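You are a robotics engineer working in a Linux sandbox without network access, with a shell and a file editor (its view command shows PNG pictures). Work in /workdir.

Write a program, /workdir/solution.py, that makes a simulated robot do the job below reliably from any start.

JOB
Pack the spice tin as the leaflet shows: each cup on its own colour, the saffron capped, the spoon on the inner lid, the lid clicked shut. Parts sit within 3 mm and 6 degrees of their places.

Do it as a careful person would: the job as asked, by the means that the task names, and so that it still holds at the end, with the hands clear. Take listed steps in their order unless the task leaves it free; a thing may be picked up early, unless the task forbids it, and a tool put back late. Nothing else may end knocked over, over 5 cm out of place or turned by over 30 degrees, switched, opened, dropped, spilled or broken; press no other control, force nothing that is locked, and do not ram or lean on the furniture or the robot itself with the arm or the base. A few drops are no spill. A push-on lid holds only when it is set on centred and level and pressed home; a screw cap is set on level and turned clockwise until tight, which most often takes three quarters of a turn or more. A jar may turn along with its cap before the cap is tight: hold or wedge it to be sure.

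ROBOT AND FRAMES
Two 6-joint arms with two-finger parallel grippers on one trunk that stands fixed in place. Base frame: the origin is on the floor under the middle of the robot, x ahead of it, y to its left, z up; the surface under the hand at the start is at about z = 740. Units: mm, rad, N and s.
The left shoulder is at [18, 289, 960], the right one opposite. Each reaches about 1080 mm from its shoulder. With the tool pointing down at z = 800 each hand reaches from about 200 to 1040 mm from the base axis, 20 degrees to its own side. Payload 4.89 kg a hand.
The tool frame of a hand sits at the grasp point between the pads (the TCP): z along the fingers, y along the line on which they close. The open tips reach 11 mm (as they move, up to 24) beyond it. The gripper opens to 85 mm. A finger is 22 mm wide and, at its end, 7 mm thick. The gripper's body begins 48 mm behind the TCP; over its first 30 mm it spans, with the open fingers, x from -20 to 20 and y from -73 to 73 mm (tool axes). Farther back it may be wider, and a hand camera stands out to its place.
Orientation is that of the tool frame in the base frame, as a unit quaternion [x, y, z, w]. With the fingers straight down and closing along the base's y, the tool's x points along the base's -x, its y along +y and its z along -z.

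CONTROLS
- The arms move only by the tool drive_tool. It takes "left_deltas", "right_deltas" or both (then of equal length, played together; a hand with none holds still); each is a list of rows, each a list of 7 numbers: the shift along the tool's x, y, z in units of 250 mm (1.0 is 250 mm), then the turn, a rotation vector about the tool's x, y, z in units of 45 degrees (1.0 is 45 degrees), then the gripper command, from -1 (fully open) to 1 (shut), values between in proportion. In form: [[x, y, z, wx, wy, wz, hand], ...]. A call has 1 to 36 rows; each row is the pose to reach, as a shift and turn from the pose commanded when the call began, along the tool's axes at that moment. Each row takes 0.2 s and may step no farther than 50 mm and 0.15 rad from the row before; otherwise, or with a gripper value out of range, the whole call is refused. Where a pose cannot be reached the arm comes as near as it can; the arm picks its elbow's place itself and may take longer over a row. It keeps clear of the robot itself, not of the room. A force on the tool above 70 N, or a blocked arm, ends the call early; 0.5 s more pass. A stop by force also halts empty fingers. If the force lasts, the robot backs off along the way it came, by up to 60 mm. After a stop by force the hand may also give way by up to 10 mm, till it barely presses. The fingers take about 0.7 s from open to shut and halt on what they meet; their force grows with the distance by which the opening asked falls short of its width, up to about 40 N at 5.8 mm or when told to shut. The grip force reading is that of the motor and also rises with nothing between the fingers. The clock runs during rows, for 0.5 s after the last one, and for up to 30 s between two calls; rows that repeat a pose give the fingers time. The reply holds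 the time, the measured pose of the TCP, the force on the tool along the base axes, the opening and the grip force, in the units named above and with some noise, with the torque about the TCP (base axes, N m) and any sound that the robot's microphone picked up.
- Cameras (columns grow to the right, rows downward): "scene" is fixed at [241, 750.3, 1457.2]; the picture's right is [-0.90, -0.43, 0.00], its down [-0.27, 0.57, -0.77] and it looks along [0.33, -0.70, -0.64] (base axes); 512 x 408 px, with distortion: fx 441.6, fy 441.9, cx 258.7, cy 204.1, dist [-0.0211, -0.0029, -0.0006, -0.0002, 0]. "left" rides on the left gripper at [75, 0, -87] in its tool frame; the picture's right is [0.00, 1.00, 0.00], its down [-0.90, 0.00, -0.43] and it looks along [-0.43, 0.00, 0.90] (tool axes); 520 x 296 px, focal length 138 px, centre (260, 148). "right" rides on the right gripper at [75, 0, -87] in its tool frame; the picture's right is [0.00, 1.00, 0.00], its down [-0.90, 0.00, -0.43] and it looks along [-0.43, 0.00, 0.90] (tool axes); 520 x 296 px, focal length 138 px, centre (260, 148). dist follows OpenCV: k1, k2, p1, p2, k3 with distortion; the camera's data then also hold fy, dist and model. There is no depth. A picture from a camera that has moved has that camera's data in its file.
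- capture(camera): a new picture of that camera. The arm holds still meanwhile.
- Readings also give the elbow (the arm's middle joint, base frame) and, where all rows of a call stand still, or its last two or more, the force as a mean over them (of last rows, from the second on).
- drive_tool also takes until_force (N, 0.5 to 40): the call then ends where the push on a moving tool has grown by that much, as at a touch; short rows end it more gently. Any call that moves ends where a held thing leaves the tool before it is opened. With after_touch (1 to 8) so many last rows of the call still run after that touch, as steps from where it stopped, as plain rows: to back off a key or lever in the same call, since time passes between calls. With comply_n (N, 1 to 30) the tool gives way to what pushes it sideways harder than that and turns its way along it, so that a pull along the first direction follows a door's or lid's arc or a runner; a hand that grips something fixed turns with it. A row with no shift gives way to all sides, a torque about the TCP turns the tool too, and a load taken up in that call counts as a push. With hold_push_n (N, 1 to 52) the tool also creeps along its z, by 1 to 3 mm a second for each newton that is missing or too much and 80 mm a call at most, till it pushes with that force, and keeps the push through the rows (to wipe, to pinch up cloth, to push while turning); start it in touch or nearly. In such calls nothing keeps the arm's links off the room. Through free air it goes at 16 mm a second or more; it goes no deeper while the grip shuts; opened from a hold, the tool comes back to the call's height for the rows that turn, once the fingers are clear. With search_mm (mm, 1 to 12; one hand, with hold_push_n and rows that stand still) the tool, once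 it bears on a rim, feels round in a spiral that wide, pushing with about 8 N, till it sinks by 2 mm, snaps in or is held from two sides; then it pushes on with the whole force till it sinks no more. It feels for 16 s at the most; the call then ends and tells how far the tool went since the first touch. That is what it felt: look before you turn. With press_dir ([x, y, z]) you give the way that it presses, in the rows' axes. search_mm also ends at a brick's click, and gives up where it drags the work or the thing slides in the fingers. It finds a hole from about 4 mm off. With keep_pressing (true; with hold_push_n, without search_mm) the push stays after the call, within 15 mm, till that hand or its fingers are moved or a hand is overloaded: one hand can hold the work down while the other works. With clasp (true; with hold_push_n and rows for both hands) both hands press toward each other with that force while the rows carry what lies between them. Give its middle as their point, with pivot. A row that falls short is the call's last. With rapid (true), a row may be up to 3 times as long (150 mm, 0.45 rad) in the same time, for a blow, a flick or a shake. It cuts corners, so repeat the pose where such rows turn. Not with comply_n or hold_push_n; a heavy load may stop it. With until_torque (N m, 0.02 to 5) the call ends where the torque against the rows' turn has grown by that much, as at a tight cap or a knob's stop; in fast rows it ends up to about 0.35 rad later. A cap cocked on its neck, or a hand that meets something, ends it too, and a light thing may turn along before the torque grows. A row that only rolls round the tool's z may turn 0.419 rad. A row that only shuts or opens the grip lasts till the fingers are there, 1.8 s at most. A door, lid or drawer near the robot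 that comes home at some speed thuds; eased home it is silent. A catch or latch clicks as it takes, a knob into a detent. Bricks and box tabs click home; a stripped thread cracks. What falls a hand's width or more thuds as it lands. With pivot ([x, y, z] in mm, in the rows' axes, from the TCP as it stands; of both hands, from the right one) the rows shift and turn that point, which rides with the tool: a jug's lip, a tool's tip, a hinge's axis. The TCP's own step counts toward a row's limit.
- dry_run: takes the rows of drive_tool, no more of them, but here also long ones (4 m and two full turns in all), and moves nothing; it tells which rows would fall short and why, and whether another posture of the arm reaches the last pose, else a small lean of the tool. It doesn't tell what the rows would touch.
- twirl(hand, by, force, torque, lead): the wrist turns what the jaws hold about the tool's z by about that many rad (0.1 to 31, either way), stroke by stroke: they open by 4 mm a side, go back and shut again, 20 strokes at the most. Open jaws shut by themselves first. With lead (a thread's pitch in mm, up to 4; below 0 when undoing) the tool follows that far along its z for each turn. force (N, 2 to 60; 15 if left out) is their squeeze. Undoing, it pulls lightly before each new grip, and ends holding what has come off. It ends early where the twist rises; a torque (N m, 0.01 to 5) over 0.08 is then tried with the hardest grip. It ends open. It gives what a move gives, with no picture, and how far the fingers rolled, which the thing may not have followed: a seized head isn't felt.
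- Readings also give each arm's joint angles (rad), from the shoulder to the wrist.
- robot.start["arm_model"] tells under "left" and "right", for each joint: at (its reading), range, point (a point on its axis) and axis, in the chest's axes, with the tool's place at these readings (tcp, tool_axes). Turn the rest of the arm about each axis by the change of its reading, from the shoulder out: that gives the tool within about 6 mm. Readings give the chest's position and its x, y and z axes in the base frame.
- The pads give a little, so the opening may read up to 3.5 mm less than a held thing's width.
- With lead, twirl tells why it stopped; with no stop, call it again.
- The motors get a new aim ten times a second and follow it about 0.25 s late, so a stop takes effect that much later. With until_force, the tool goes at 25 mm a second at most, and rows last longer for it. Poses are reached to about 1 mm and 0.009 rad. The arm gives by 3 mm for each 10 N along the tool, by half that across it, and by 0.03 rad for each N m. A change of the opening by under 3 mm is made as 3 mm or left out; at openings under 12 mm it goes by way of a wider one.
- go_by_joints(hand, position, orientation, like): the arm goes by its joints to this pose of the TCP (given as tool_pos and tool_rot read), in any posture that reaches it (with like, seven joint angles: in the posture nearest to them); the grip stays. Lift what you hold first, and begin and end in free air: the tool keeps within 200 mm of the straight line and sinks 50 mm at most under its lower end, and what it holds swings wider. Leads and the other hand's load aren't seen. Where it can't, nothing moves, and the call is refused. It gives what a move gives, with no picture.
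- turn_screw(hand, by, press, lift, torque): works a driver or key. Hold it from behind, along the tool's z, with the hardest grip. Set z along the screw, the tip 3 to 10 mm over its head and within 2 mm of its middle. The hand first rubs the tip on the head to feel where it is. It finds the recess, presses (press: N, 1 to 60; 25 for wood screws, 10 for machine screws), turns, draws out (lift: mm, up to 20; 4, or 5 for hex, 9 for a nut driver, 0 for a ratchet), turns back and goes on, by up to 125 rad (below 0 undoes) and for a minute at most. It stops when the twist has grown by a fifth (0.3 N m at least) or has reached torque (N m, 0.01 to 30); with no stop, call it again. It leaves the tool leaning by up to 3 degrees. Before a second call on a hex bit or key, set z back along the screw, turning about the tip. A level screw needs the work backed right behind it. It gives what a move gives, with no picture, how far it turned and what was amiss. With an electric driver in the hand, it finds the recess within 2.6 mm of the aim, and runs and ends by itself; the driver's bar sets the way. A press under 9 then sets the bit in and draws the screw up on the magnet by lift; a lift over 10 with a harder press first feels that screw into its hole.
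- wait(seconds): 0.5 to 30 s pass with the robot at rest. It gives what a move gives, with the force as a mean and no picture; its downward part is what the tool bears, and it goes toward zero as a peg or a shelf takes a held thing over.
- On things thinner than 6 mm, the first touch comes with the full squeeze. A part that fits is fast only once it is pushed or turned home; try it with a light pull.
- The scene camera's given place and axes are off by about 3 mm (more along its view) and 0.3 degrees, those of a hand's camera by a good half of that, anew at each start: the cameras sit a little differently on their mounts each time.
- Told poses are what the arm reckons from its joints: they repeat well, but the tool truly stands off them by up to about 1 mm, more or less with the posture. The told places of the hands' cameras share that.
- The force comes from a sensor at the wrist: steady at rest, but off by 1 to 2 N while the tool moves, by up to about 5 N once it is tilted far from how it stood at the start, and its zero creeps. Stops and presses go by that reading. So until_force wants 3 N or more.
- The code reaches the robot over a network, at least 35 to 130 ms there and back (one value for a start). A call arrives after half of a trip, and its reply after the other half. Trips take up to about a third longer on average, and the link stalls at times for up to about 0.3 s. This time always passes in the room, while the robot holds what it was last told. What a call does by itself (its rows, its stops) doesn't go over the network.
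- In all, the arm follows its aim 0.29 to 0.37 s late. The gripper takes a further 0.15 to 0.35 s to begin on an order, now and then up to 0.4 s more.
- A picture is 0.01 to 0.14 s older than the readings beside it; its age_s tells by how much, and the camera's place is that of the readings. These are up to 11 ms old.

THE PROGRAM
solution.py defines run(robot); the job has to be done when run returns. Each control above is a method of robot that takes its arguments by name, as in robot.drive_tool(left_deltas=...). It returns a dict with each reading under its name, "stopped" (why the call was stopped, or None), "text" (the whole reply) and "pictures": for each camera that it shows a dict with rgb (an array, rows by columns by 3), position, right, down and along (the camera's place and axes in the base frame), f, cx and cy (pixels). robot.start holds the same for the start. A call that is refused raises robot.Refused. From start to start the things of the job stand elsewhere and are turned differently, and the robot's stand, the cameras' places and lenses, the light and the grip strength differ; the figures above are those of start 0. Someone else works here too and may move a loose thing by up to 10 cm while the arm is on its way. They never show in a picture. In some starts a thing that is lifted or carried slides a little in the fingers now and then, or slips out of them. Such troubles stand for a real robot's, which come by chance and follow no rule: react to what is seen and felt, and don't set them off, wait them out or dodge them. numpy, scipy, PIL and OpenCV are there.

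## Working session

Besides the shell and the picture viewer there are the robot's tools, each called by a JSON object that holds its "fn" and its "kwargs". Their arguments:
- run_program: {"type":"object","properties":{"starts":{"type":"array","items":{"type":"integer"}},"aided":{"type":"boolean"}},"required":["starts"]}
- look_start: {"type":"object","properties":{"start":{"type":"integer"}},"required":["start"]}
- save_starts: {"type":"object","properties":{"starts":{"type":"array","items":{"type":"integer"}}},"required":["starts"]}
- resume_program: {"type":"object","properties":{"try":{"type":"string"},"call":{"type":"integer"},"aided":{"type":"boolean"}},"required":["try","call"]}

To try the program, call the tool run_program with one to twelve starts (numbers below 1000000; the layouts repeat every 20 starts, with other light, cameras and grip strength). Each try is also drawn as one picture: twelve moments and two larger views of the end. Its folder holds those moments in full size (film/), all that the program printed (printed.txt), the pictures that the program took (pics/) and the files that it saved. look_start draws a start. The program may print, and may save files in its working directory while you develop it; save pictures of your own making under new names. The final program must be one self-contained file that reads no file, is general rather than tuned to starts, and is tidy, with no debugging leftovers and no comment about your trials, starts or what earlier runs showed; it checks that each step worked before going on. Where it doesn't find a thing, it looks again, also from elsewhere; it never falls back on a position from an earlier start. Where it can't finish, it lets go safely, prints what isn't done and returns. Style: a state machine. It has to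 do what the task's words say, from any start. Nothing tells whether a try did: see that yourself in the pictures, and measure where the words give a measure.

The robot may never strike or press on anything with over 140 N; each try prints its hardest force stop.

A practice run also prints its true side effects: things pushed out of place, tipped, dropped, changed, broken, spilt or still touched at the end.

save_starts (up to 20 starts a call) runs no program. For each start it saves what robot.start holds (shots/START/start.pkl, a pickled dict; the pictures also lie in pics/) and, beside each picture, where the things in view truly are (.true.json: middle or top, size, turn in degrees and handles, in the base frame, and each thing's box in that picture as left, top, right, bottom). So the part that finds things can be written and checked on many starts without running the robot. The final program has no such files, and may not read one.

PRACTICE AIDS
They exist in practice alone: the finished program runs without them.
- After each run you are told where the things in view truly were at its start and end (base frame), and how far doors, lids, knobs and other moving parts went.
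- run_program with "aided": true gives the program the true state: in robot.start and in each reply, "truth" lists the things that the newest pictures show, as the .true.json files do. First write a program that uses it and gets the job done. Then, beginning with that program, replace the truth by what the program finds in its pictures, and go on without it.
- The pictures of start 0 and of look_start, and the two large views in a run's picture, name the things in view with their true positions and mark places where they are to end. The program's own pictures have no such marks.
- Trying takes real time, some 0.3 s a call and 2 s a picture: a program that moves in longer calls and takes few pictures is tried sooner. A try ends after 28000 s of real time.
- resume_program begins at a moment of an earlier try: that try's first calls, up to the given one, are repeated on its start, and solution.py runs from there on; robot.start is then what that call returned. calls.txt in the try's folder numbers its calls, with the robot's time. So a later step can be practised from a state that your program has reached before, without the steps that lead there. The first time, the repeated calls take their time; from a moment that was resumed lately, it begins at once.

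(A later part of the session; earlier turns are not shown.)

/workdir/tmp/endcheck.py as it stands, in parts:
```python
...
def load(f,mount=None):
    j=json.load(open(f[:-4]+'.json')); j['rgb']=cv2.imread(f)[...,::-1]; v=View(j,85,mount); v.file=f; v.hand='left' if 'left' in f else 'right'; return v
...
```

{"fn": "run_program", "kwargs": {"starts": [220,221,222,223,224,225,226,227,228,229]}}

```text
start 220: the program ran to its end; ended at 773 s after 437 calls; force stops 0; side effects: none; picture: runs/034_start220/film.png
truly, at the start (base frame, mm): turmeric cup middle [482.0, -313.0, 766.0], turned -79.0 degrees; ginger cup middle [535.0, 274.0, 770.0], turned -98.0 degrees; pepper cup middle [519.0, -396.0, 770.0], turned 22.0 degrees; cardamom cup middle [560.0, 355.0, 770.0], turned -89.0 degrees; cinnamon cup middle [639.0, -415.0, 766.0], turned 12.0 degrees; sugar cup middle [835.0, 158.0, 770.0], turned 69.0 degrees; saffron cup middle [486.0, 383.0, 766.0], turned -1.0 degrees; flat inner lid middle [745.0, -265.0, 758.0], turned -90.0 degrees; spice spoon middle [527.0, -56.0, 760.0], turned 31.0 degrees; small cup lid middle [511.0, 28.0, 756.0], turned -109.0 degrees; spice tin lid middle [741.0, 349.0, 779.0], turned -67.0 degrees; spice tin middle [690.0, 10.0, 779.0], turned -90.0 degrees; spice board middle [685.0, 10.0, 745.0], turned -90.0 degrees
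truly, at the end (base frame, mm): spice tin lid middle [690.0, 10.0, 825.0], turned -70.0 degrees
The tin is packed and shut.

start 221: the program ran to its end; ended at 747 s after 440 calls; force stops 0; side effects: none; picture: runs/034_start221/film.png
truly, at the start (base frame, mm): turmeric cup middle [529.0, -397.0, 770.0], turned 140.0 degrees; ginger cup middle [537.0, 155.0, 770.0], turned -27.0 degrees; pepper cup middle [590.0, -156.0, 770.0], turned -134.0 degrees; cardamom cup middle [574.0, 396.0, 770.0], turned -176.0 degrees; cinnamon cup middle [534.0, -279.0, 770.0], turned 171.0 degrees; sugar cup middle [629.0, 161.0, 770.0], turned -7.0 degrees; saffron cup middle [482.0, 378.0, 766.0], turned 24.0 degrees; flat inner lid middle [747.0, -345.0, 758.0], turned 163.0 degrees; spice spoon middle [519.0, -3.0, 760.0], turned 104.0 degrees; small cup lid middle [820.0, -110.0, 756.0], turned 90.0 degrees; spice tin lid middle [782.0, 388.0, 778.0], turned 120.0 degrees; spice tin middle [690.0, 10.0, 779.0], turned -90.0 degrees; spice board middle [685.0, 10.0, 745.0], turned -90.0 degrees
truly, at the end (base frame, mm): spice tin lid middle [690.0, 10.0, 825.0], turned 120.0 degrees
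The tin is packed and shut.

start 222: the program ran to its end; ended at 807 s after 459 calls; force stops 0; side effects: none; picture: runs/034_start222/film.png
truly, at the start (base frame, mm): turmeric cup middle [536.0, -174.0, 770.0], turned 104.0 degrees; ginger cup middle [530.0, 150.0, 770.0], turned -108.0 degrees; pepper cup middle [502.0, -74.0, 770.0], turned -26.0 degrees; cardamom cup middle [525.0, 410.0, 770.0], turned -171.0 degrees; cinnamon cup middle [541.0, -274.0, 770.0], turned -51.0 degrees; sugar cup middle [820.0, 180.0, 770.0], turned -83.0 degrees; saffron cup middle [526.0, 272.0, 770.0], turned -94.0 degrees; flat inner lid middle [748.0, -287.0, 758.0], turned -58.0 degrees; spice spoon middle [540.0, 10.0, 760.0], turned -171.0 degrees; small cup lid middle [820.0, -60.0, 756.0], turned 90.0 degrees; spice tin lid middle [777.0, 438.0, 779.0], turned 54.0 degrees; spice tin middle [690.0, 60.0, 779.0], turned -90.0 degrees; spice board middle [685.0, 60.0, 745.0], turned -90.0 degrees
truly, at the end (base frame, mm): spice tin lid middle [690.0, 60.0, 825.0], turned 64.0 degrees
saffron: it has been moved
The tin is packed and shut.

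start 223: the program ran to its end; ended at 890 s after 500 calls; force stops 0; side effects: none; picture: runs/034_start223/film.png
truly, at the start (base frame, mm): turmeric cup middle [481.0, -168.0, 765.0], turned -8.0 degrees; ginger cup middle [534.0, 87.0, 770.0], turned 1.0 degrees; pepper cup middle [560.0, -205.0, 770.0], turned -92.0 degrees; cardamom cup middle [543.0, 322.0, 770.0], turned -123.0 degrees; cinnamon cup middle [486.0, -325.0, 766.0], turned -71.0 degrees; sugar cup middle [820.0, 80.0, 770.0], turned -83.0 degrees; saffron cup middle [513.0, 178.0, 770.0], turned 40.0 degrees; flat inner lid middle [714.0, -323.0, 758.0], turned -170.0 degrees; spice spoon middle [689.0, 127.0, 760.0], turned -161.0 degrees; small cup lid middle [820.0, -160.0, 756.0], turned 90.0 degrees; spice tin lid middle [770.0, 340.0, 779.0], turned -40.0 degrees; spice tin middle [690.0, -40.0, 779.0], turned -90.0 degrees; spice board middle [685.0, -40.0, 745.0], turned -90.0 degrees
truly, at the end (base frame, mm): spice tin lid middle [690.0, -40.0, 825.0], turned -39.0 degrees
saffron: the right hand was stopped: stopped in row 4 (right hand): the held thing left the tool; the commanded pose is now the measured one
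ginger: the right hand was stopped: stopped in row 5 (right hand): the held thing left the tool; the commanded pose is now the measured one
The tin is packed and shut.

start 224: the program ran to its end; ended at 752 s after 440 calls; force stops 0; side effects: none; picture: runs/034_start224/film.png
truly, at the start (base frame, mm): turmeric cup middle [380.0, -194.0, 770.0], turned -24.0 degrees; ginger cup middle [401.0, 463.0, 770.0], turned -143.0 degrees; pepper cup middle [354.0, 17.0, 770.0], turned -106.0 degrees; cardamom cup middle [359.0, 373.0, 770.0], turned -147.0 degrees; cinnamon cup middle [477.0, -230.0, 770.0], turned 44.0 degrees; sugar cup middle [670.0, 180.0, 770.0], turned -83.0 degrees; saffron cup middle [334.0, 95.0, 766.0], turned -33.0 degrees; flat inner lid middle [631.0, -276.0, 758.0], turned 95.0 degrees; spice spoon middle [375.0, -44.0, 760.0], turned 177.0 degrees; small cup lid middle [670.0, -60.0, 756.0], turned 90.0 degrees; spice tin lid middle [593.0, 412.0, 779.0], turned 35.0 degrees; spice tin middle [540.0, 60.0, 779.0], turned -90.0 degrees; spice board middle [535.0, 60.0, 745.0], turned -90.0 degrees; spice tin leaflet middle [863.0, 98.0, 873.0], turned -94.0 degrees
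truly, at the end (base frame, mm): spice tin lid middle [540.0, 60.0, 825.0], turned 36.0 degrees; wiper cage middle [570.0, -750.0, 775.0], turned -90.0 degrees
The tin is packed and shut.

start 225: the program ran to its end; ended at 780 s after 457 calls; force stops 0; side effects: none; picture: runs/034_start225/film.png
truly, at the start (base frame, mm): turmeric cup middle [571.0, -444.0, 770.0], turned 13.0 degrees; ginger cup middle [537.0, 100.0, 770.0], turned 144.0 degrees; pepper cup middle [483.0, -250.0, 766.0], turned -151.0 degrees; cardamom cup middle [510.0, 226.0, 770.0], turned -17.0 degrees; cinnamon cup middle [569.0, -305.0, 770.0], turned 100.0 degrees; sugar cup middle [544.0, 21.0, 770.0], turned -10.0 degrees; saffron cup middle [558.0, 385.0, 766.0], turned 53.0 degrees; flat inner lid middle [749.0, -331.0, 758.0], turned 81.0 degrees; spice spoon middle [526.0, -67.0, 760.0], turned -141.0 degrees; small cup lid middle [820.0, -160.0, 756.0], turned 90.0 degrees; spice tin lid middle [754.0, 273.0, 779.0], turned 76.0 degrees; spice tin middle [690.0, -40.0, 779.0], turned -90.0 degrees; spice board middle [685.0, -40.0, 745.0], turned -90.0 degrees
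truly, at the end (base frame, mm): spice tin lid middle [690.0, -41.0, 825.0], turned 79.0 degrees
spoon: the right hand was stopped: stopped in row 4 (right hand): the held thing left the tool; the commanded pose is now the measured one
The tin is packed and shut.

start 226: the program ran to its end; ended at 721 s after 422 calls; force stops 0; side effects: none; picture: runs/034_start226/film.png
truly, at the start (base frame, mm): turmeric cup middle [515.0, -151.0, 770.0], turned -17.0 degrees; ginger cup middle [505.0, 18.0, 770.0], turned 174.0 degrees; pepper cup middle [482.0, -47.0, 766.0], turned -85.0 degrees; cardamom cup middle [535.0, 298.0, 770.0], turned -17.0 degrees; cinnamon cup middle [506.0, -291.0, 770.0], turned -13.0 degrees; sugar cup middle [820.0, 230.0, 770.0], turned -83.0 degrees; saffron cup middle [533.0, 385.0, 770.0], turned -60.0 degrees; flat inner lid middle [728.0, -183.0, 758.0], turned 170.0 degrees; spice spoon middle [517.0, 214.0, 760.0], turned 119.0 degrees; small cup lid middle [820.0, -10.0, 756.0], turned 90.0 degrees; spice tin lid middle [729.0, 424.0, 779.0], turned -97.0 degrees; spice tin middle [690.0, 110.0, 779.0], turned -90.0 degrees; spice board middle [685.0, 110.0, 745.0], turned -90.0 degrees
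truly, at the end (base frame, mm): spice tin lid middle [690.0, 110.0, 825.0], turned -98.0 degrees; wiper cage middle [720.0, -700.0, 775.0], turned -90.0 degrees
The tin is packed and shut.

start 227: the program ran to its end; ended at 784 s after 441 calls; force stops 0; side effects: none; picture: runs/034_start227/film.png
truly, at the start (base frame, mm): turmeric cup middle [437.0, -28.0, 770.0], turned -141.0 degrees; ginger cup middle [474.0, 134.0, 770.0], turned -95.0 degrees; pepper cup middle [387.0, -241.0, 766.0], turned 161.0 degrees; cardamom cup middle [386.0, 134.0, 766.0], turned -107.0 degrees; cinnamon cup middle [429.0, -338.0, 770.0], turned -86.0 degrees; sugar cup middle [720.0, 80.0, 770.0], turned -83.0 degrees; saffron cup middle [458.0, 339.0, 770.0], turned 123.0 degrees; flat inner lid middle [665.0, -343.0, 758.0], turned 3.0 degrees; spice spoon middle [426.0, 59.0, 760.0], turned -26.0 degrees; small cup lid middle [720.0, -160.0, 756.0], turned 90.0 degrees; spice tin lid middle [640.0, 245.0, 779.0], turned 90.0 degrees; spice tin middle [590.0, -40.0, 779.0], turned -90.0 degrees; spice board middle [585.0, -40.0, 745.0], turned -90.0 degrees
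truly, at the end (base frame, mm): spice tin lid middle [590.0, -40.0, 825.0], turned 95.0 degrees
The tin is packed and shut.

start 228: the program ran to its end; ended at 827 s after 471 calls; force stops 0; side effects: none; picture: runs/034_start228/film.png
truly, at the start (base frame, mm): turmeric cup middle [440.0, -339.0, 767.0], turned 82.0 degrees; ginger cup middle [471.0, 103.0, 770.0], turned 66.0 degrees; pepper cup middle [458.0, -256.0, 770.0], turned -1.0 degrees; cardamom cup middle [451.0, 259.0, 770.0], turned 37.0 degrees; cinnamon cup middle [432.0, -481.0, 765.0], turned 17.0 degrees; sugar cup middle [770.0, 30.0, 770.0], turned -83.0 degrees; saffron cup middle [438.0, -91.0, 767.0], turned 56.0 degrees; flat inner lid middle [710.0, -425.0, 758.0], turned 69.0 degrees; spice spoon middle [453.0, 10.0, 760.0], turned 140.0 degrees; small cup lid middle [770.0, -210.0, 756.0], turned 90.0 degrees; spice tin lid middle [712.0, 214.0, 779.0], turned 166.0 degrees; spice tin middle [640.0, -90.0, 779.0], turned -90.0 degrees; spice board middle [635.0, -90.0, 745.0], turned -90.0 degrees
truly, at the end (base frame, mm): spice tin lid middle [640.0, -90.0, 825.0], turned 165.0 degrees
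The tin is packed and shut.

start 229: the program ran to its end; ended at 716 s after 415 calls; force stops 0; side effects: none; picture: runs/034_start229/film.png
truly, at the start (base frame, mm): turmeric cup middle [372.0, -81.0, 770.0], turned -98.0 degrees; ginger cup middle [368.0, 279.0, 770.0], turned -129.0 degrees; pepper cup middle [354.0, 0.0, 770.0], turned -111.0 degrees; cardamom cup middle [369.0, 530.0, 768.0], turned -117.0 degrees; cinnamon cup middle [392.0, -253.0, 770.0], turned 32.0 degrees; sugar cup middle [670.0, 230.0, 770.0], turned -83.0 degrees; saffron cup middle [423.0, 441.0, 770.0], turned -15.0 degrees; flat inner lid middle [602.0, -241.0, 758.0], turned -149.0 degrees; spice spoon middle [399.0, 139.0, 760.0], turned -99.0 degrees; small cup lid middle [670.0, -10.0, 756.0], turned 90.0 degrees; spice tin lid middle [597.0, 438.0, 779.0], turned 73.0 degrees; spice tin middle [540.0, 110.0, 779.0], turned -90.0 degrees; spice board middle [535.0, 110.0, 745.0], turned -90.0 degrees; spice tin leaflet middle [879.0, 192.0, 873.0], turned -87.0 degrees
truly, at the end (base frame, mm): spice tin lid middle [540.0, 109.0, 825.0], turned 74.0 degrees; wiper cage middle [570.0, -700.0, 775.0], turned -90.0 degrees; juice cup middle [515.0, -830.0, 780.0], turned -90.0 degrees
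The tin is packed and shut.
```

```bash
cd /workdir && python3 tmp/endcheck.py 034
```

```text
034_start220 cups 1.4 dz 1.3 colours True cap 1.6 dz +0.8 | spoon 1.3 dz -0.8 yaw -1.0 ring 1.2 | lid z 827.4 tilt 0.1
034_start221 cups 1.7 dz 0.6 colours True cap 1.7 dz -0.2 | spoon 1.0 dz -0.7 yaw -0.5 ring 0.1 | lid z 827.4 tilt 0.6
034_start222 cups 1.4 dz 1.1 colours True cap 1.6 dz +1.5 | spoon 2.5 dz -0.5 yaw -0.4 ring 1.2 | lid z 827.4 tilt 0.4
034_start223 cups 1.5 dz 0.8 colours True cap 1.4 dz +0.3 | spoon 2.1 dz -0.9 yaw -0.8 ring 0.2 | lid z 827.7 tilt 0.0
034_start224 cups 1.0 dz 1.5 colours True cap 0.5 dz +0.5 | spoon 1.8 dz -0.4 yaw -0.6 ring 1.0 | lid z 827.6 tilt 0.2
034_start225 cups 1.3 dz 0.6 colours True cap 1.4 dz +0.5 | spoon 1.6 dz -0.8 yaw -1.1 ring 1.3 | lid z 827.6 tilt 0.5
034_start226 cups 1.5 dz 0.9 colours True cap 1.8 dz +1.4 | spoon 1.4 dz -0.3 yaw -0.0 ring 0.8 | lid z 827.5 tilt 0.4
034_start227 cups 1.1 dz 0.8 colours True cap 1.5 dz +0.2 | spoon 0.5 dz -0.5 yaw -0.2 ring 1.0 | lid z 827.6 tilt 0.2
034_start228 cups 1.1 dz 1.0 colours True cap 0.3 dz +0.4 | spoon 0.9 dz -0.2 yaw -0.5 ring 0.9 | lid z 827.4 tilt 0.5
034_start229 cups 1.3 dz 1.5 colours True cap 1.6 dz +0.6 | spoon 0.9 dz -0.4 yaw -0.1 ring 0.4 | lid z 827.6 tilt 0.4
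```

```bash
cd /workdir && cat > tmp/spoonbias.py <<'E'
import sys,pickle,glob,numpy as np
np.set_printoptions(precision=2,suppress=True)
tw=lambda a:np.array([np.cos(np.radians(a)),np.sin(np.radians(a))])
rows=[]
for d in sorted(sum([glob.glob('runs/%s*'%r) for r in ('021','023','024','025','033')],[])):
    L=pickle.load(open(d+'/log.pkl','rb'))
    ls=[l for l in L if l['name']=='spoon' and l['state']=='verify']
    if not ls: continue
    T=ls[-1]['truth']; tin=np.array(T['spice tin']['centre'][:2]); i=np.array(T['flat inner lid']['centre'][:2]); s=T['spice spoon']
    b=s['centre'][:2]-20*tw(s['yaw']); rows.append([*(b-i),*(i-tin),*(b-tin),ls[-1]['hand']=='left'])
r=np.array(rows); print(len(r),'spoon-ring, ring-tin, spoon-tin'); print('mean',r.mean(0),'\nstd',r.std(0))
for h in (0,1): print(h,r[r[:,6]==h].mean(0),(r[:,6]==h).sum())
print(np.sort(np.hypot(r[:,4],r[:,5])))
E
python3 tmp/spoonbias.py
```

```text
34 spoon-ring, ring-tin, spoon-tin
mean [ 0.29 -0.34 -0.15  0.    0.14 -0.34  0.5 ] 
std [0.79 0.78 0.73 0.77 1.1  1.17 0.5 ]
0 [ 0.   -0.29 -0.18 -0.06 -0.17 -0.35  0.  ] 17
1 [ 0.58 -0.39 -0.12  0.06  0.46 -0.34  1.  ] 17
[0.   0.   0.   0.   0.35 0.65 1.   1.   1.   1.   1.   1.   1.35 1.41
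 1.41 1.41 1.41 1.41 1.41 1.41 1.63 1.69 2.   2.   2.24 2.24 2.24 2.24
 2.24 2.24 2.24 2.41 2.83 2.83]
```

{"fn": "run_program", "kwargs": {"starts": [230,231,232,233,234,235,236,237,238,239]}}

```text
start 230: the program ran to its end; ended at 824 s after 483 calls; force stops 0; side effects: none; picture: runs/035_start230/film.png
truly, at the start (base frame, mm): turmeric cup middle [598.0, -295.0, 770.0], turned 112.0 degrees; ginger cup middle [509.0, 125.0, 770.0], turned -41.0 degrees; pepper cup middle [503.0, -436.0, 770.0], turned -126.0 degrees; cardamom cup middle [512.0, 319.0, 770.0], turned 36.0 degrees; cinnamon cup middle [617.0, -465.0, 766.0], turned 26.0 degrees; sugar cup middle [820.0, 80.0, 770.0], turned -83.0 degrees; saffron cup middle [548.0, 48.0, 770.0], turned 173.0 degrees; flat inner lid middle [796.0, -387.0, 758.0], turned -102.0 degrees; spice spoon middle [505.0, -120.0, 760.0], turned 138.0 degrees; small cup lid middle [820.0, -160.0, 756.0], turned 90.0 degrees; spice tin lid middle [747.0, 300.0, 779.0], turned -62.0 degrees; spice tin middle [690.0, -40.0, 779.0], turned -90.0 degrees; spice board middle [685.0, -40.0, 745.0], turned -90.0 degrees
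truly, at the end (base frame, mm): spice tin lid middle [690.0, -40.0, 825.0], turned -62.0 degrees
saffron: the right hand was stopped: stopped in row 5 (right hand): the held thing left the tool; the commanded pose is now the measured one
The tin is packed and shut.

start 231: the program ran to its end; ended at 818 s after 463 calls; force stops 0; side effects: none; picture: runs/035_start231/film.png
truly, at the start (base frame, mm): turmeric cup middle [446.0, -129.0, 770.0], turned -162.0 degrees; ginger cup middle [405.0, 327.0, 770.0], turned 172.0 degrees; pepper cup middle [405.0, -303.0, 770.0], turned -76.0 degrees; cardamom cup middle [599.0, 113.0, 770.0], turned -79.0 degrees; cinnamon cup middle [496.0, -253.0, 770.0], turned -4.0 degrees; sugar cup middle [720.0, 80.0, 770.0], turned -83.0 degrees; saffron cup middle [454.0, 193.0, 770.0], turned -129.0 degrees; flat inner lid middle [569.0, -410.0, 758.0], turned 106.0 degrees; spice spoon middle [388.0, 3.0, 750.0], turned 84.0 degrees; small cup lid middle [720.0, -160.0, 756.0], turned 90.0 degrees; spice tin lid middle [667.0, 272.0, 779.0], turned 1.0 degrees; spice tin middle [590.0, -40.0, 779.0], turned -90.0 degrees; spice tin leaflet middle [917.0, 22.0, 873.0], turned -99.0 degrees; spice board middle [585.0, -40.0, 745.0], turned -90.0 degrees
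truly, at the end (base frame, mm): spice tin lid middle [590.0, -40.0, 825.0], turned 1.0 degrees
The tin is packed and shut.

start 232: the program ran to its end; ended at 809 s after 455 calls; force stops 0; side effects: none; picture: runs/035_start232/film.png
truly, at the start (base frame, mm): turmeric cup middle [433.0, -115.0, 766.0], turned 44.0 degrees; ginger cup middle [455.0, 205.0, 770.0], turned -163.0 degrees; pepper cup middle [433.0, -283.0, 766.0], turned -150.0 degrees; cardamom cup middle [474.0, 485.0, 770.0], turned 174.0 degrees; cinnamon cup middle [526.0, -236.0, 770.0], turned 81.0 degrees; sugar cup middle [770.0, 230.0, 770.0], turned -83.0 degrees; saffron cup middle [491.0, 333.0, 770.0], turned 39.0 degrees; flat inner lid middle [708.0, -250.0, 758.0], turned 26.0 degrees; spice spoon middle [505.0, -39.0, 760.0], turned 177.0 degrees; small cup lid middle [634.0, 263.0, 756.0], turned -72.0 degrees; spice tin lid middle [720.0, 450.0, 779.0], turned -87.0 degrees; spice tin middle [640.0, 110.0, 779.0], turned -90.0 degrees; spice board middle [635.0, 110.0, 745.0], turned -90.0 degrees; spice tin leaflet middle [975.0, 196.0, 873.0], turned -88.0 degrees
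truly, at the end (base frame, mm): spice tin lid middle [640.0, 109.0, 825.0], turned -86.0 degrees; wiper cage middle [670.0, -700.0, 775.0], turned -90.0 degrees
The tin is packed and shut.

start 233: the program ran to its end; ended at 853 s after 484 calls; force stops 0; side effects: none; picture: runs/035_start233/film.png
truly, at the start (base frame, mm): turmeric cup middle [332.0, -233.0, 766.0], turned 19.0 degrees; ginger cup middle [363.0, 178.0, 770.0], turned 45.0 degrees; pepper cup middle [450.0, -233.0, 770.0], turned -171.0 degrees; cardamom cup middle [358.0, 355.0, 770.0], turned 105.0 degrees; cinnamon cup middle [362.0, -36.0, 770.0], turned -133.0 degrees; sugar cup middle [670.0, 130.0, 770.0], turned -83.0 degrees; saffron cup middle [367.0, 274.0, 770.0], turned -161.0 degrees; flat inner lid middle [598.0, -294.0, 758.0], turned -90.0 degrees; spice spoon middle [385.0, 85.0, 760.0], turned 48.0 degrees; small cup lid middle [670.0, -110.0, 756.0], turned 90.0 degrees; spice tin lid middle [590.0, 295.0, 779.0], turned 90.0 degrees; spice tin middle [540.0, 10.0, 779.0], turned -90.0 degrees; spice board middle [535.0, 10.0, 745.0], turned -90.0 degrees; spice tin leaflet middle [869.0, 73.0, 873.0], turned -86.0 degrees
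truly, at the end (base frame, mm): spice tin lid middle [540.0, 10.0, 825.0], turned 89.0 degrees; wiper cage middle [570.0, -800.0, 775.0], turned -90.0 degrees
The tin is packed and shut.

start 234: the program ran to its end; ended at 796 s after 428 calls; force stops 0; side effects: none; picture: runs/035_start234/film.png
truly, at the start (base frame, mm): turmeric cup middle [587.0, -183.0, 770.0], turned -9.0 degrees; ginger cup middle [593.0, 47.0, 770.0], turned 74.0 degrees; pepper cup middle [573.0, -351.0, 770.0], turned 67.0 degrees; cardamom cup middle [617.0, 307.0, 770.0], turned -47.0 degrees; cinnamon cup middle [686.0, -518.0, 766.0], turned -4.0 degrees; sugar cup middle [870.0, 30.0, 770.0], turned -83.0 degrees; saffron cup middle [731.0, 63.0, 770.0], turned 93.0 degrees; flat inner lid middle [795.0, -365.0, 758.0], turned -90.0 degrees; spice spoon middle [589.0, -256.0, 760.0], turned -16.0 degrees; small cup lid middle [870.0, -210.0, 756.0], turned 90.0 degrees; spice tin lid middle [774.0, 210.0, 779.0], turned -93.0 degrees; spice tin middle [740.0, -90.0, 779.0], turned -90.0 degrees; spice board middle [735.0, -90.0, 745.0], turned -90.0 degrees
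truly, at the end (base frame, mm): spice tin lid middle [740.0, -90.0, 825.0], turned -92.0 degrees
The tin is packed and shut.

start 235: the program ran to its end; ended at 785 s after 470 calls; force stops 0; side effects: none; picture: runs/035_start235/film.png
truly, at the start (base frame, mm): turmeric cup middle [540.0, -181.0, 770.0], turned 70.0 degrees; ginger cup middle [525.0, 73.0, 770.0], turned 7.0 degrees; pepper cup middle [486.0, -67.0, 766.0], turned 32.0 degrees; cardamom cup middle [576.0, 371.0, 770.0], turned 0.0 degrees; cinnamon cup middle [548.0, -261.0, 770.0], turned -107.0 degrees; sugar cup middle [820.0, 230.0, 770.0], turned -83.0 degrees; saffron cup middle [484.0, 249.0, 766.0], turned -9.0 degrees; flat inner lid middle [757.0, -255.0, 758.0], turned 131.0 degrees; spice spoon middle [511.0, 161.0, 760.0], turned -54.0 degrees; small cup lid middle [820.0, -10.0, 756.0], turned 90.0 degrees; spice tin lid middle [753.0, 429.0, 779.0], turned -11.0 degrees; spice tin middle [690.0, 110.0, 779.0], turned -90.0 degrees; spice board middle [685.0, 110.0, 745.0], turned -90.0 degrees
truly, at the end (base frame, mm): spice tin lid middle [690.0, 108.0, 825.0], turned -13.0 degrees; wiper cage middle [720.0, -700.0, 775.0], turned -90.0 degrees
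The tin is packed and shut.

start 236: the program ran to its end; ended at 746 s after 432 calls; force stops 0; side effects: none; picture: runs/035_start236/film.png
truly, at the start (base frame, mm): turmeric cup middle [482.0, -133.0, 766.0], turned 175.0 degrees; ginger cup middle [525.0, 166.0, 770.0], turned -114.0 degrees; pepper cup middle [529.0, 63.0, 770.0], turned -73.0 degrees; cardamom cup middle [526.0, 446.0, 770.0], turned 148.0 degrees; cinnamon cup middle [548.0, -321.0, 770.0], turned 98.0 degrees; sugar cup middle [561.0, 247.0, 770.0], turned 64.0 degrees; saffron cup middle [641.0, 238.0, 770.0], turned 76.0 degrees; flat inner lid middle [704.0, -322.0, 758.0], turned -171.0 degrees; spice spoon middle [745.0, 259.0, 760.0], turned 126.0 degrees; small cup lid middle [820.0, -60.0, 756.0], turned 90.0 degrees; spice tin lid middle [754.0, 435.0, 779.0], turned -3.0 degrees; spice tin middle [690.0, 60.0, 779.0], turned -90.0 degrees; spice board middle [685.0, 60.0, 745.0], turned -90.0 degrees
truly, at the end (base frame, mm): spice tin lid middle [690.0, 60.0, 825.0], turned -4.0 degrees
The tin is packed and shut.

start 237: the program ran to its end; ended at 766 s after 452 calls; force stops 0; side effects: none; picture: runs/035_start237/film.png
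truly, at the start (base frame, mm): turmeric cup middle [385.0, -139.0, 766.0], turned 107.0 degrees; ginger cup middle [465.0, 235.0, 770.0], turned -95.0 degrees; pepper cup middle [439.0, -39.0, 770.0], turned 83.0 degrees; cardamom cup middle [444.0, 351.0, 770.0], turned 97.0 degrees; cinnamon cup middle [451.0, -308.0, 770.0], turned -176.0 degrees; sugar cup middle [720.0, 180.0, 770.0], turned -83.0 degrees; saffron cup middle [431.0, 486.0, 766.0], turned 16.0 degrees; flat inner lid middle [627.0, -260.0, 758.0], turned -45.0 degrees; spice spoon middle [428.0, 158.0, 760.0], turned 84.0 degrees; small cup lid middle [720.0, -60.0, 756.0], turned 90.0 degrees; spice tin lid middle [662.0, 368.0, 779.0], turned 1.0 degrees; spice tin middle [590.0, 60.0, 779.0], turned -90.0 degrees; spice board middle [585.0, 60.0, 745.0], turned -90.0 degrees
truly, at the end (base frame, mm): spice tin lid middle [590.0, 60.0, 825.0], turned 1.0 degrees; wiper cage middle [620.0, -750.0, 775.0], turned -90.0 degrees
The tin is packed and shut.

start 238: the program ran to its end; ended at 803 s after 465 calls; force stops 0; side effects: none; picture: runs/035_start238/film.png
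truly, at the start (base frame, mm): turmeric cup middle [626.0, -301.0, 770.0], turned 4.0 degrees; ginger cup middle [484.0, 299.0, 766.0], turned 10.0 degrees; pepper cup middle [485.0, -410.0, 766.0], turned -105.0 degrees; cardamom cup middle [594.0, 138.0, 770.0], turned 6.0 degrees; cinnamon cup middle [545.0, -276.0, 770.0], turned 133.0 degrees; sugar cup middle [541.0, 13.0, 770.0], turned 100.0 degrees; saffron cup middle [577.0, 263.0, 770.0], turned 118.0 degrees; flat inner lid middle [785.0, -384.0, 758.0], turned 77.0 degrees; spice spoon middle [487.0, 118.0, 750.0], turned 85.0 degrees; small cup lid middle [820.0, -160.0, 756.0], turned 90.0 degrees; spice tin lid middle [738.0, 313.0, 779.0], turned -85.0 degrees; spice tin middle [690.0, -40.0, 779.0], turned -90.0 degrees; spice board middle [685.0, -40.0, 745.0], turned -90.0 degrees
truly, at the end (base frame, mm): spice tin lid middle [690.0, -41.0, 825.0], turned -89.0 degrees
The tin is packed and shut.

start 239: the program ran to its end; ended at 781 s after 445 calls; force stops 0; side effects: none; picture: runs/035_start239/film.png
truly, at the start (base frame, mm): turmeric cup middle [390.0, -125.0, 770.0], turned 129.0 degrees; ginger cup middle [479.0, 181.0, 770.0], turned 51.0 degrees; pepper cup middle [354.0, 115.0, 770.0], turned -141.0 degrees; cardamom cup middle [353.0, 362.0, 770.0], turned -136.0 degrees; cinnamon cup middle [332.0, -208.0, 766.0], turned 125.0 degrees; sugar cup middle [670.0, 146.0, 770.0], turned 15.0 degrees; saffron cup middle [460.0, 300.0, 770.0], turned -2.0 degrees; flat inner lid middle [595.0, -315.0, 758.0], turned -90.0 degrees; spice spoon middle [381.0, 30.0, 760.0], turned 4.0 degrees; small cup lid middle [497.0, -457.0, 755.0],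 turned 78.0 degrees; spice tin lid middle [614.0, 337.0, 779.0], turned -88.0 degrees; spice tin middle [540.0, -40.0, 779.0], turned -90.0 degrees; spice tin leaflet middle [849.0, -41.0, 873.0], turned -91.0 degrees; spice board middle [535.0, -40.0, 745.0], turned -90.0 degrees
truly, at the end (base frame, mm): spice tin lid middle [540.0, -41.0, 825.0], turned -90.0 degrees
The tin is packed and shut.
```

```bash
cd /workdir && python3 tmp/endcheck.py 035
```

```text
035_start230 cups 1.1 dz 0.5 colours True cap 0.9 dz +0.2 | spoon 1.4 dz -0.9 yaw -1.3 ring 0.4 | lid z 827.6 tilt 0.2
035_start231 cups 1.4 dz 2.7 colours True cap 1.3 dz -0.2 | spoon 1.5 dz -1.0 yaw -0.9 ring 1.0 | lid z 827.5 tilt 0.3
035_start232 cups 1.9 dz 1.6 colours True cap 1.4 dz +0.4 | spoon 2.1 dz -0.5 yaw -0.7 ring 0.8 | lid z 827.5 tilt 0.4
035_start233 cups 1.3 dz 0.9 colours True cap 0.6 dz +0.3 | spoon 0.8 dz -0.7 yaw -0.2 ring 0.5 | lid z 827.6 tilt 0.4
035_start234 cups 1.9 dz 2.7 colours True cap 0.2 dz -0.4 | spoon 1.1 dz -1.3 yaw -1.1 ring 0.6 | lid z 827.1 tilt 0.4
035_start235 cups 1.5 dz 1.0 colours True cap 1.5 dz +0.6 | spoon 1.9 dz -1.2 yaw -0.4 ring 0.8 | lid z 827.4 tilt 0.4
035_start236 cups 1.1 dz 1.7 colours True cap 0.9 dz +1.1 | spoon 0.3 dz -0.0 yaw +0.6 ring 0.5 | lid z 827.3 tilt 0.4
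035_start237 cups 1.8 dz 0.4 colours True cap 1.0 dz +1.2 | spoon 2.7 dz +0.7 yaw -2.0 ring 1.9 | lid z 827.9 tilt 0.2
035_start238 cups 1.1 dz 1.7 colours True cap 1.2 dz +1.1 | spoon 1.4 dz -0.4 yaw -0.8 ring 0.6 | lid z 827.8 tilt 0.2
035_start239 cups 1.3 dz 0.8 colours True cap 0.7 dz +0.5 | spoon 1.2 dz -0.0 yaw -0.3 ring 1.5 | lid z 827.5 tilt 0.2
```

View /workdir/tmp/endcheck.png

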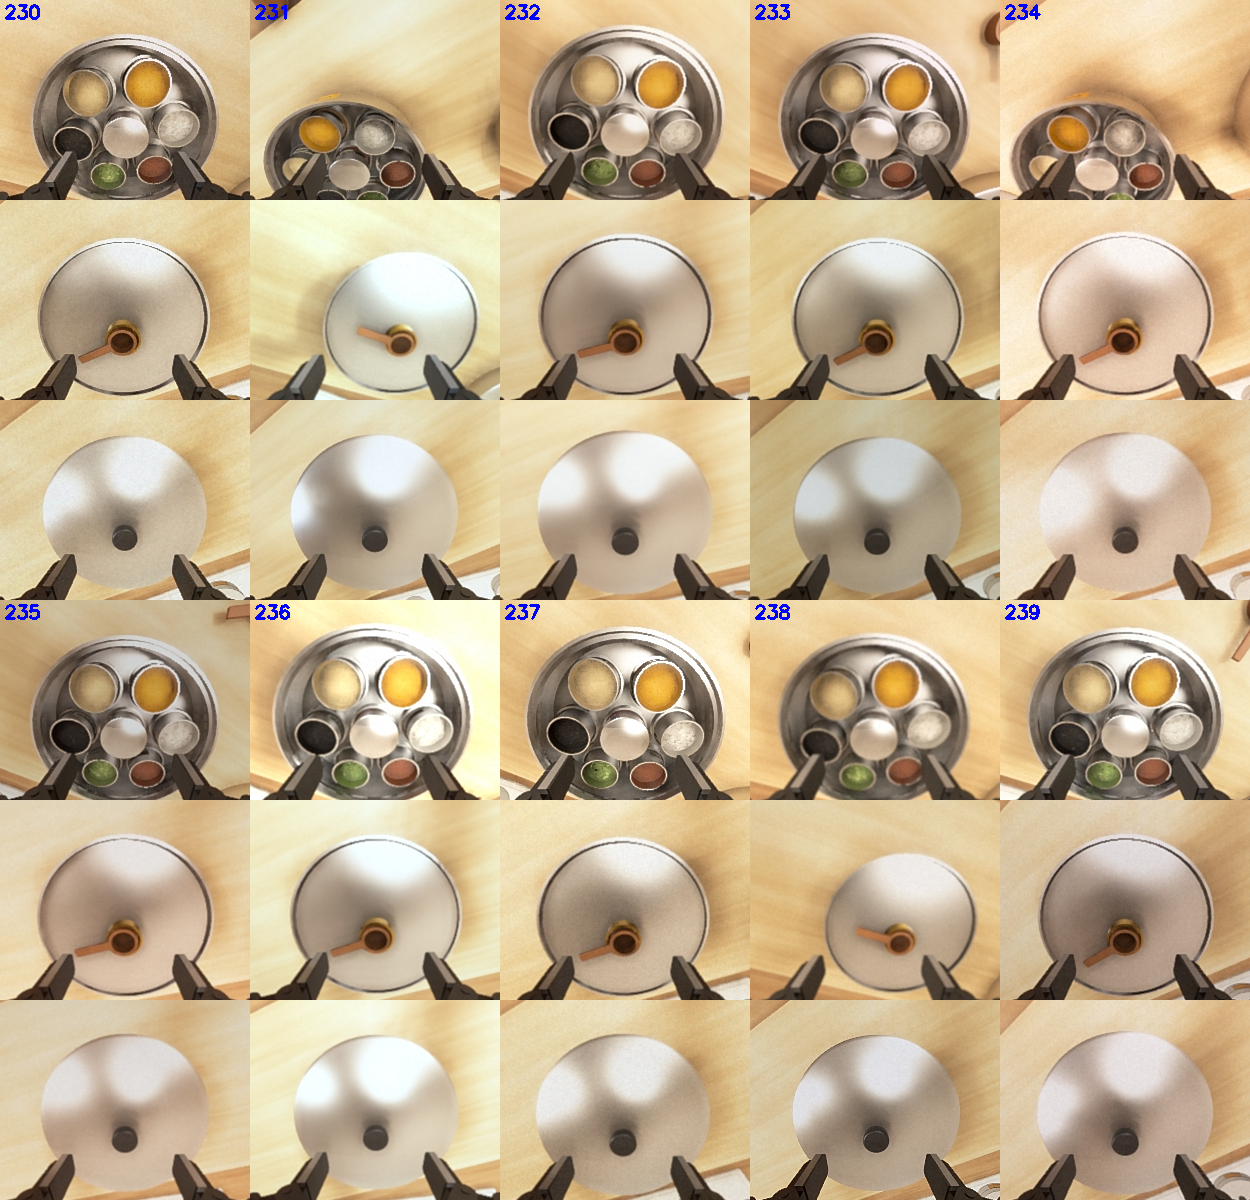

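```bash
cd /workdir && cmp solution.py tmp/solution_v3.py && echo same && wc -l solution.py && python3 -m py_compile solution.py && echo compiled && grep -nE "open\(|imwrite|imread|pickle|truth|\.save\(|np\.load" solution.py | head; sed -n 1,40p solution.py
```

```text
same
1802 solution.py
compiled
"""Packs the spice tin as its leaflet shows, by sight (the hand cameras) and touch.

Each part in turn is measured from several sides, gripped, lowered into its place by touch and
checked there by sight; the cap and the lid are pressed until they click. A part that has been
moved or has fallen is looked for again and, if need be, stood upright with the other hand's help.
"""

from collections import Counter
from copy import copy
from dataclasses import dataclass
from enum import Enum, auto
from itertools import product

import cv2
import numpy as np
from scipy.ndimage import maximum_filter
from scipy.optimize import linear_sum_assignment
from scipy.spatial.transform import Rotation

# ------------------------------------------------------------------ geometry helpers

UP = np.array([0.0, 0.0, 1.0])
FINGERS_DOWN = np.diag([-1.0, 1.0, -1.0])
# The hand camera's place and its right, down and along axes (as columns) in the tool frame.
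CAMERA_AT = np.array([75.0, 0.0, -87.0])
CAMERA_AXES = np.array([[0.0, -0.903, -0.43], [1.0, 0.0, 0.0], [0.0, -0.43, 0.903]])


def turn(rotvec):
    return Rotation.from_rotvec(np.asarray(rotvec, float)).as_matrix()


def about_z(degrees):
    return turn(UP * np.radians(degrees))


def toward(degrees):
    """Level unit vector at this heading."""
    a = np.radians(degrees)
    return np.array([np.cos(a), np.sin(a), 0.0])
```

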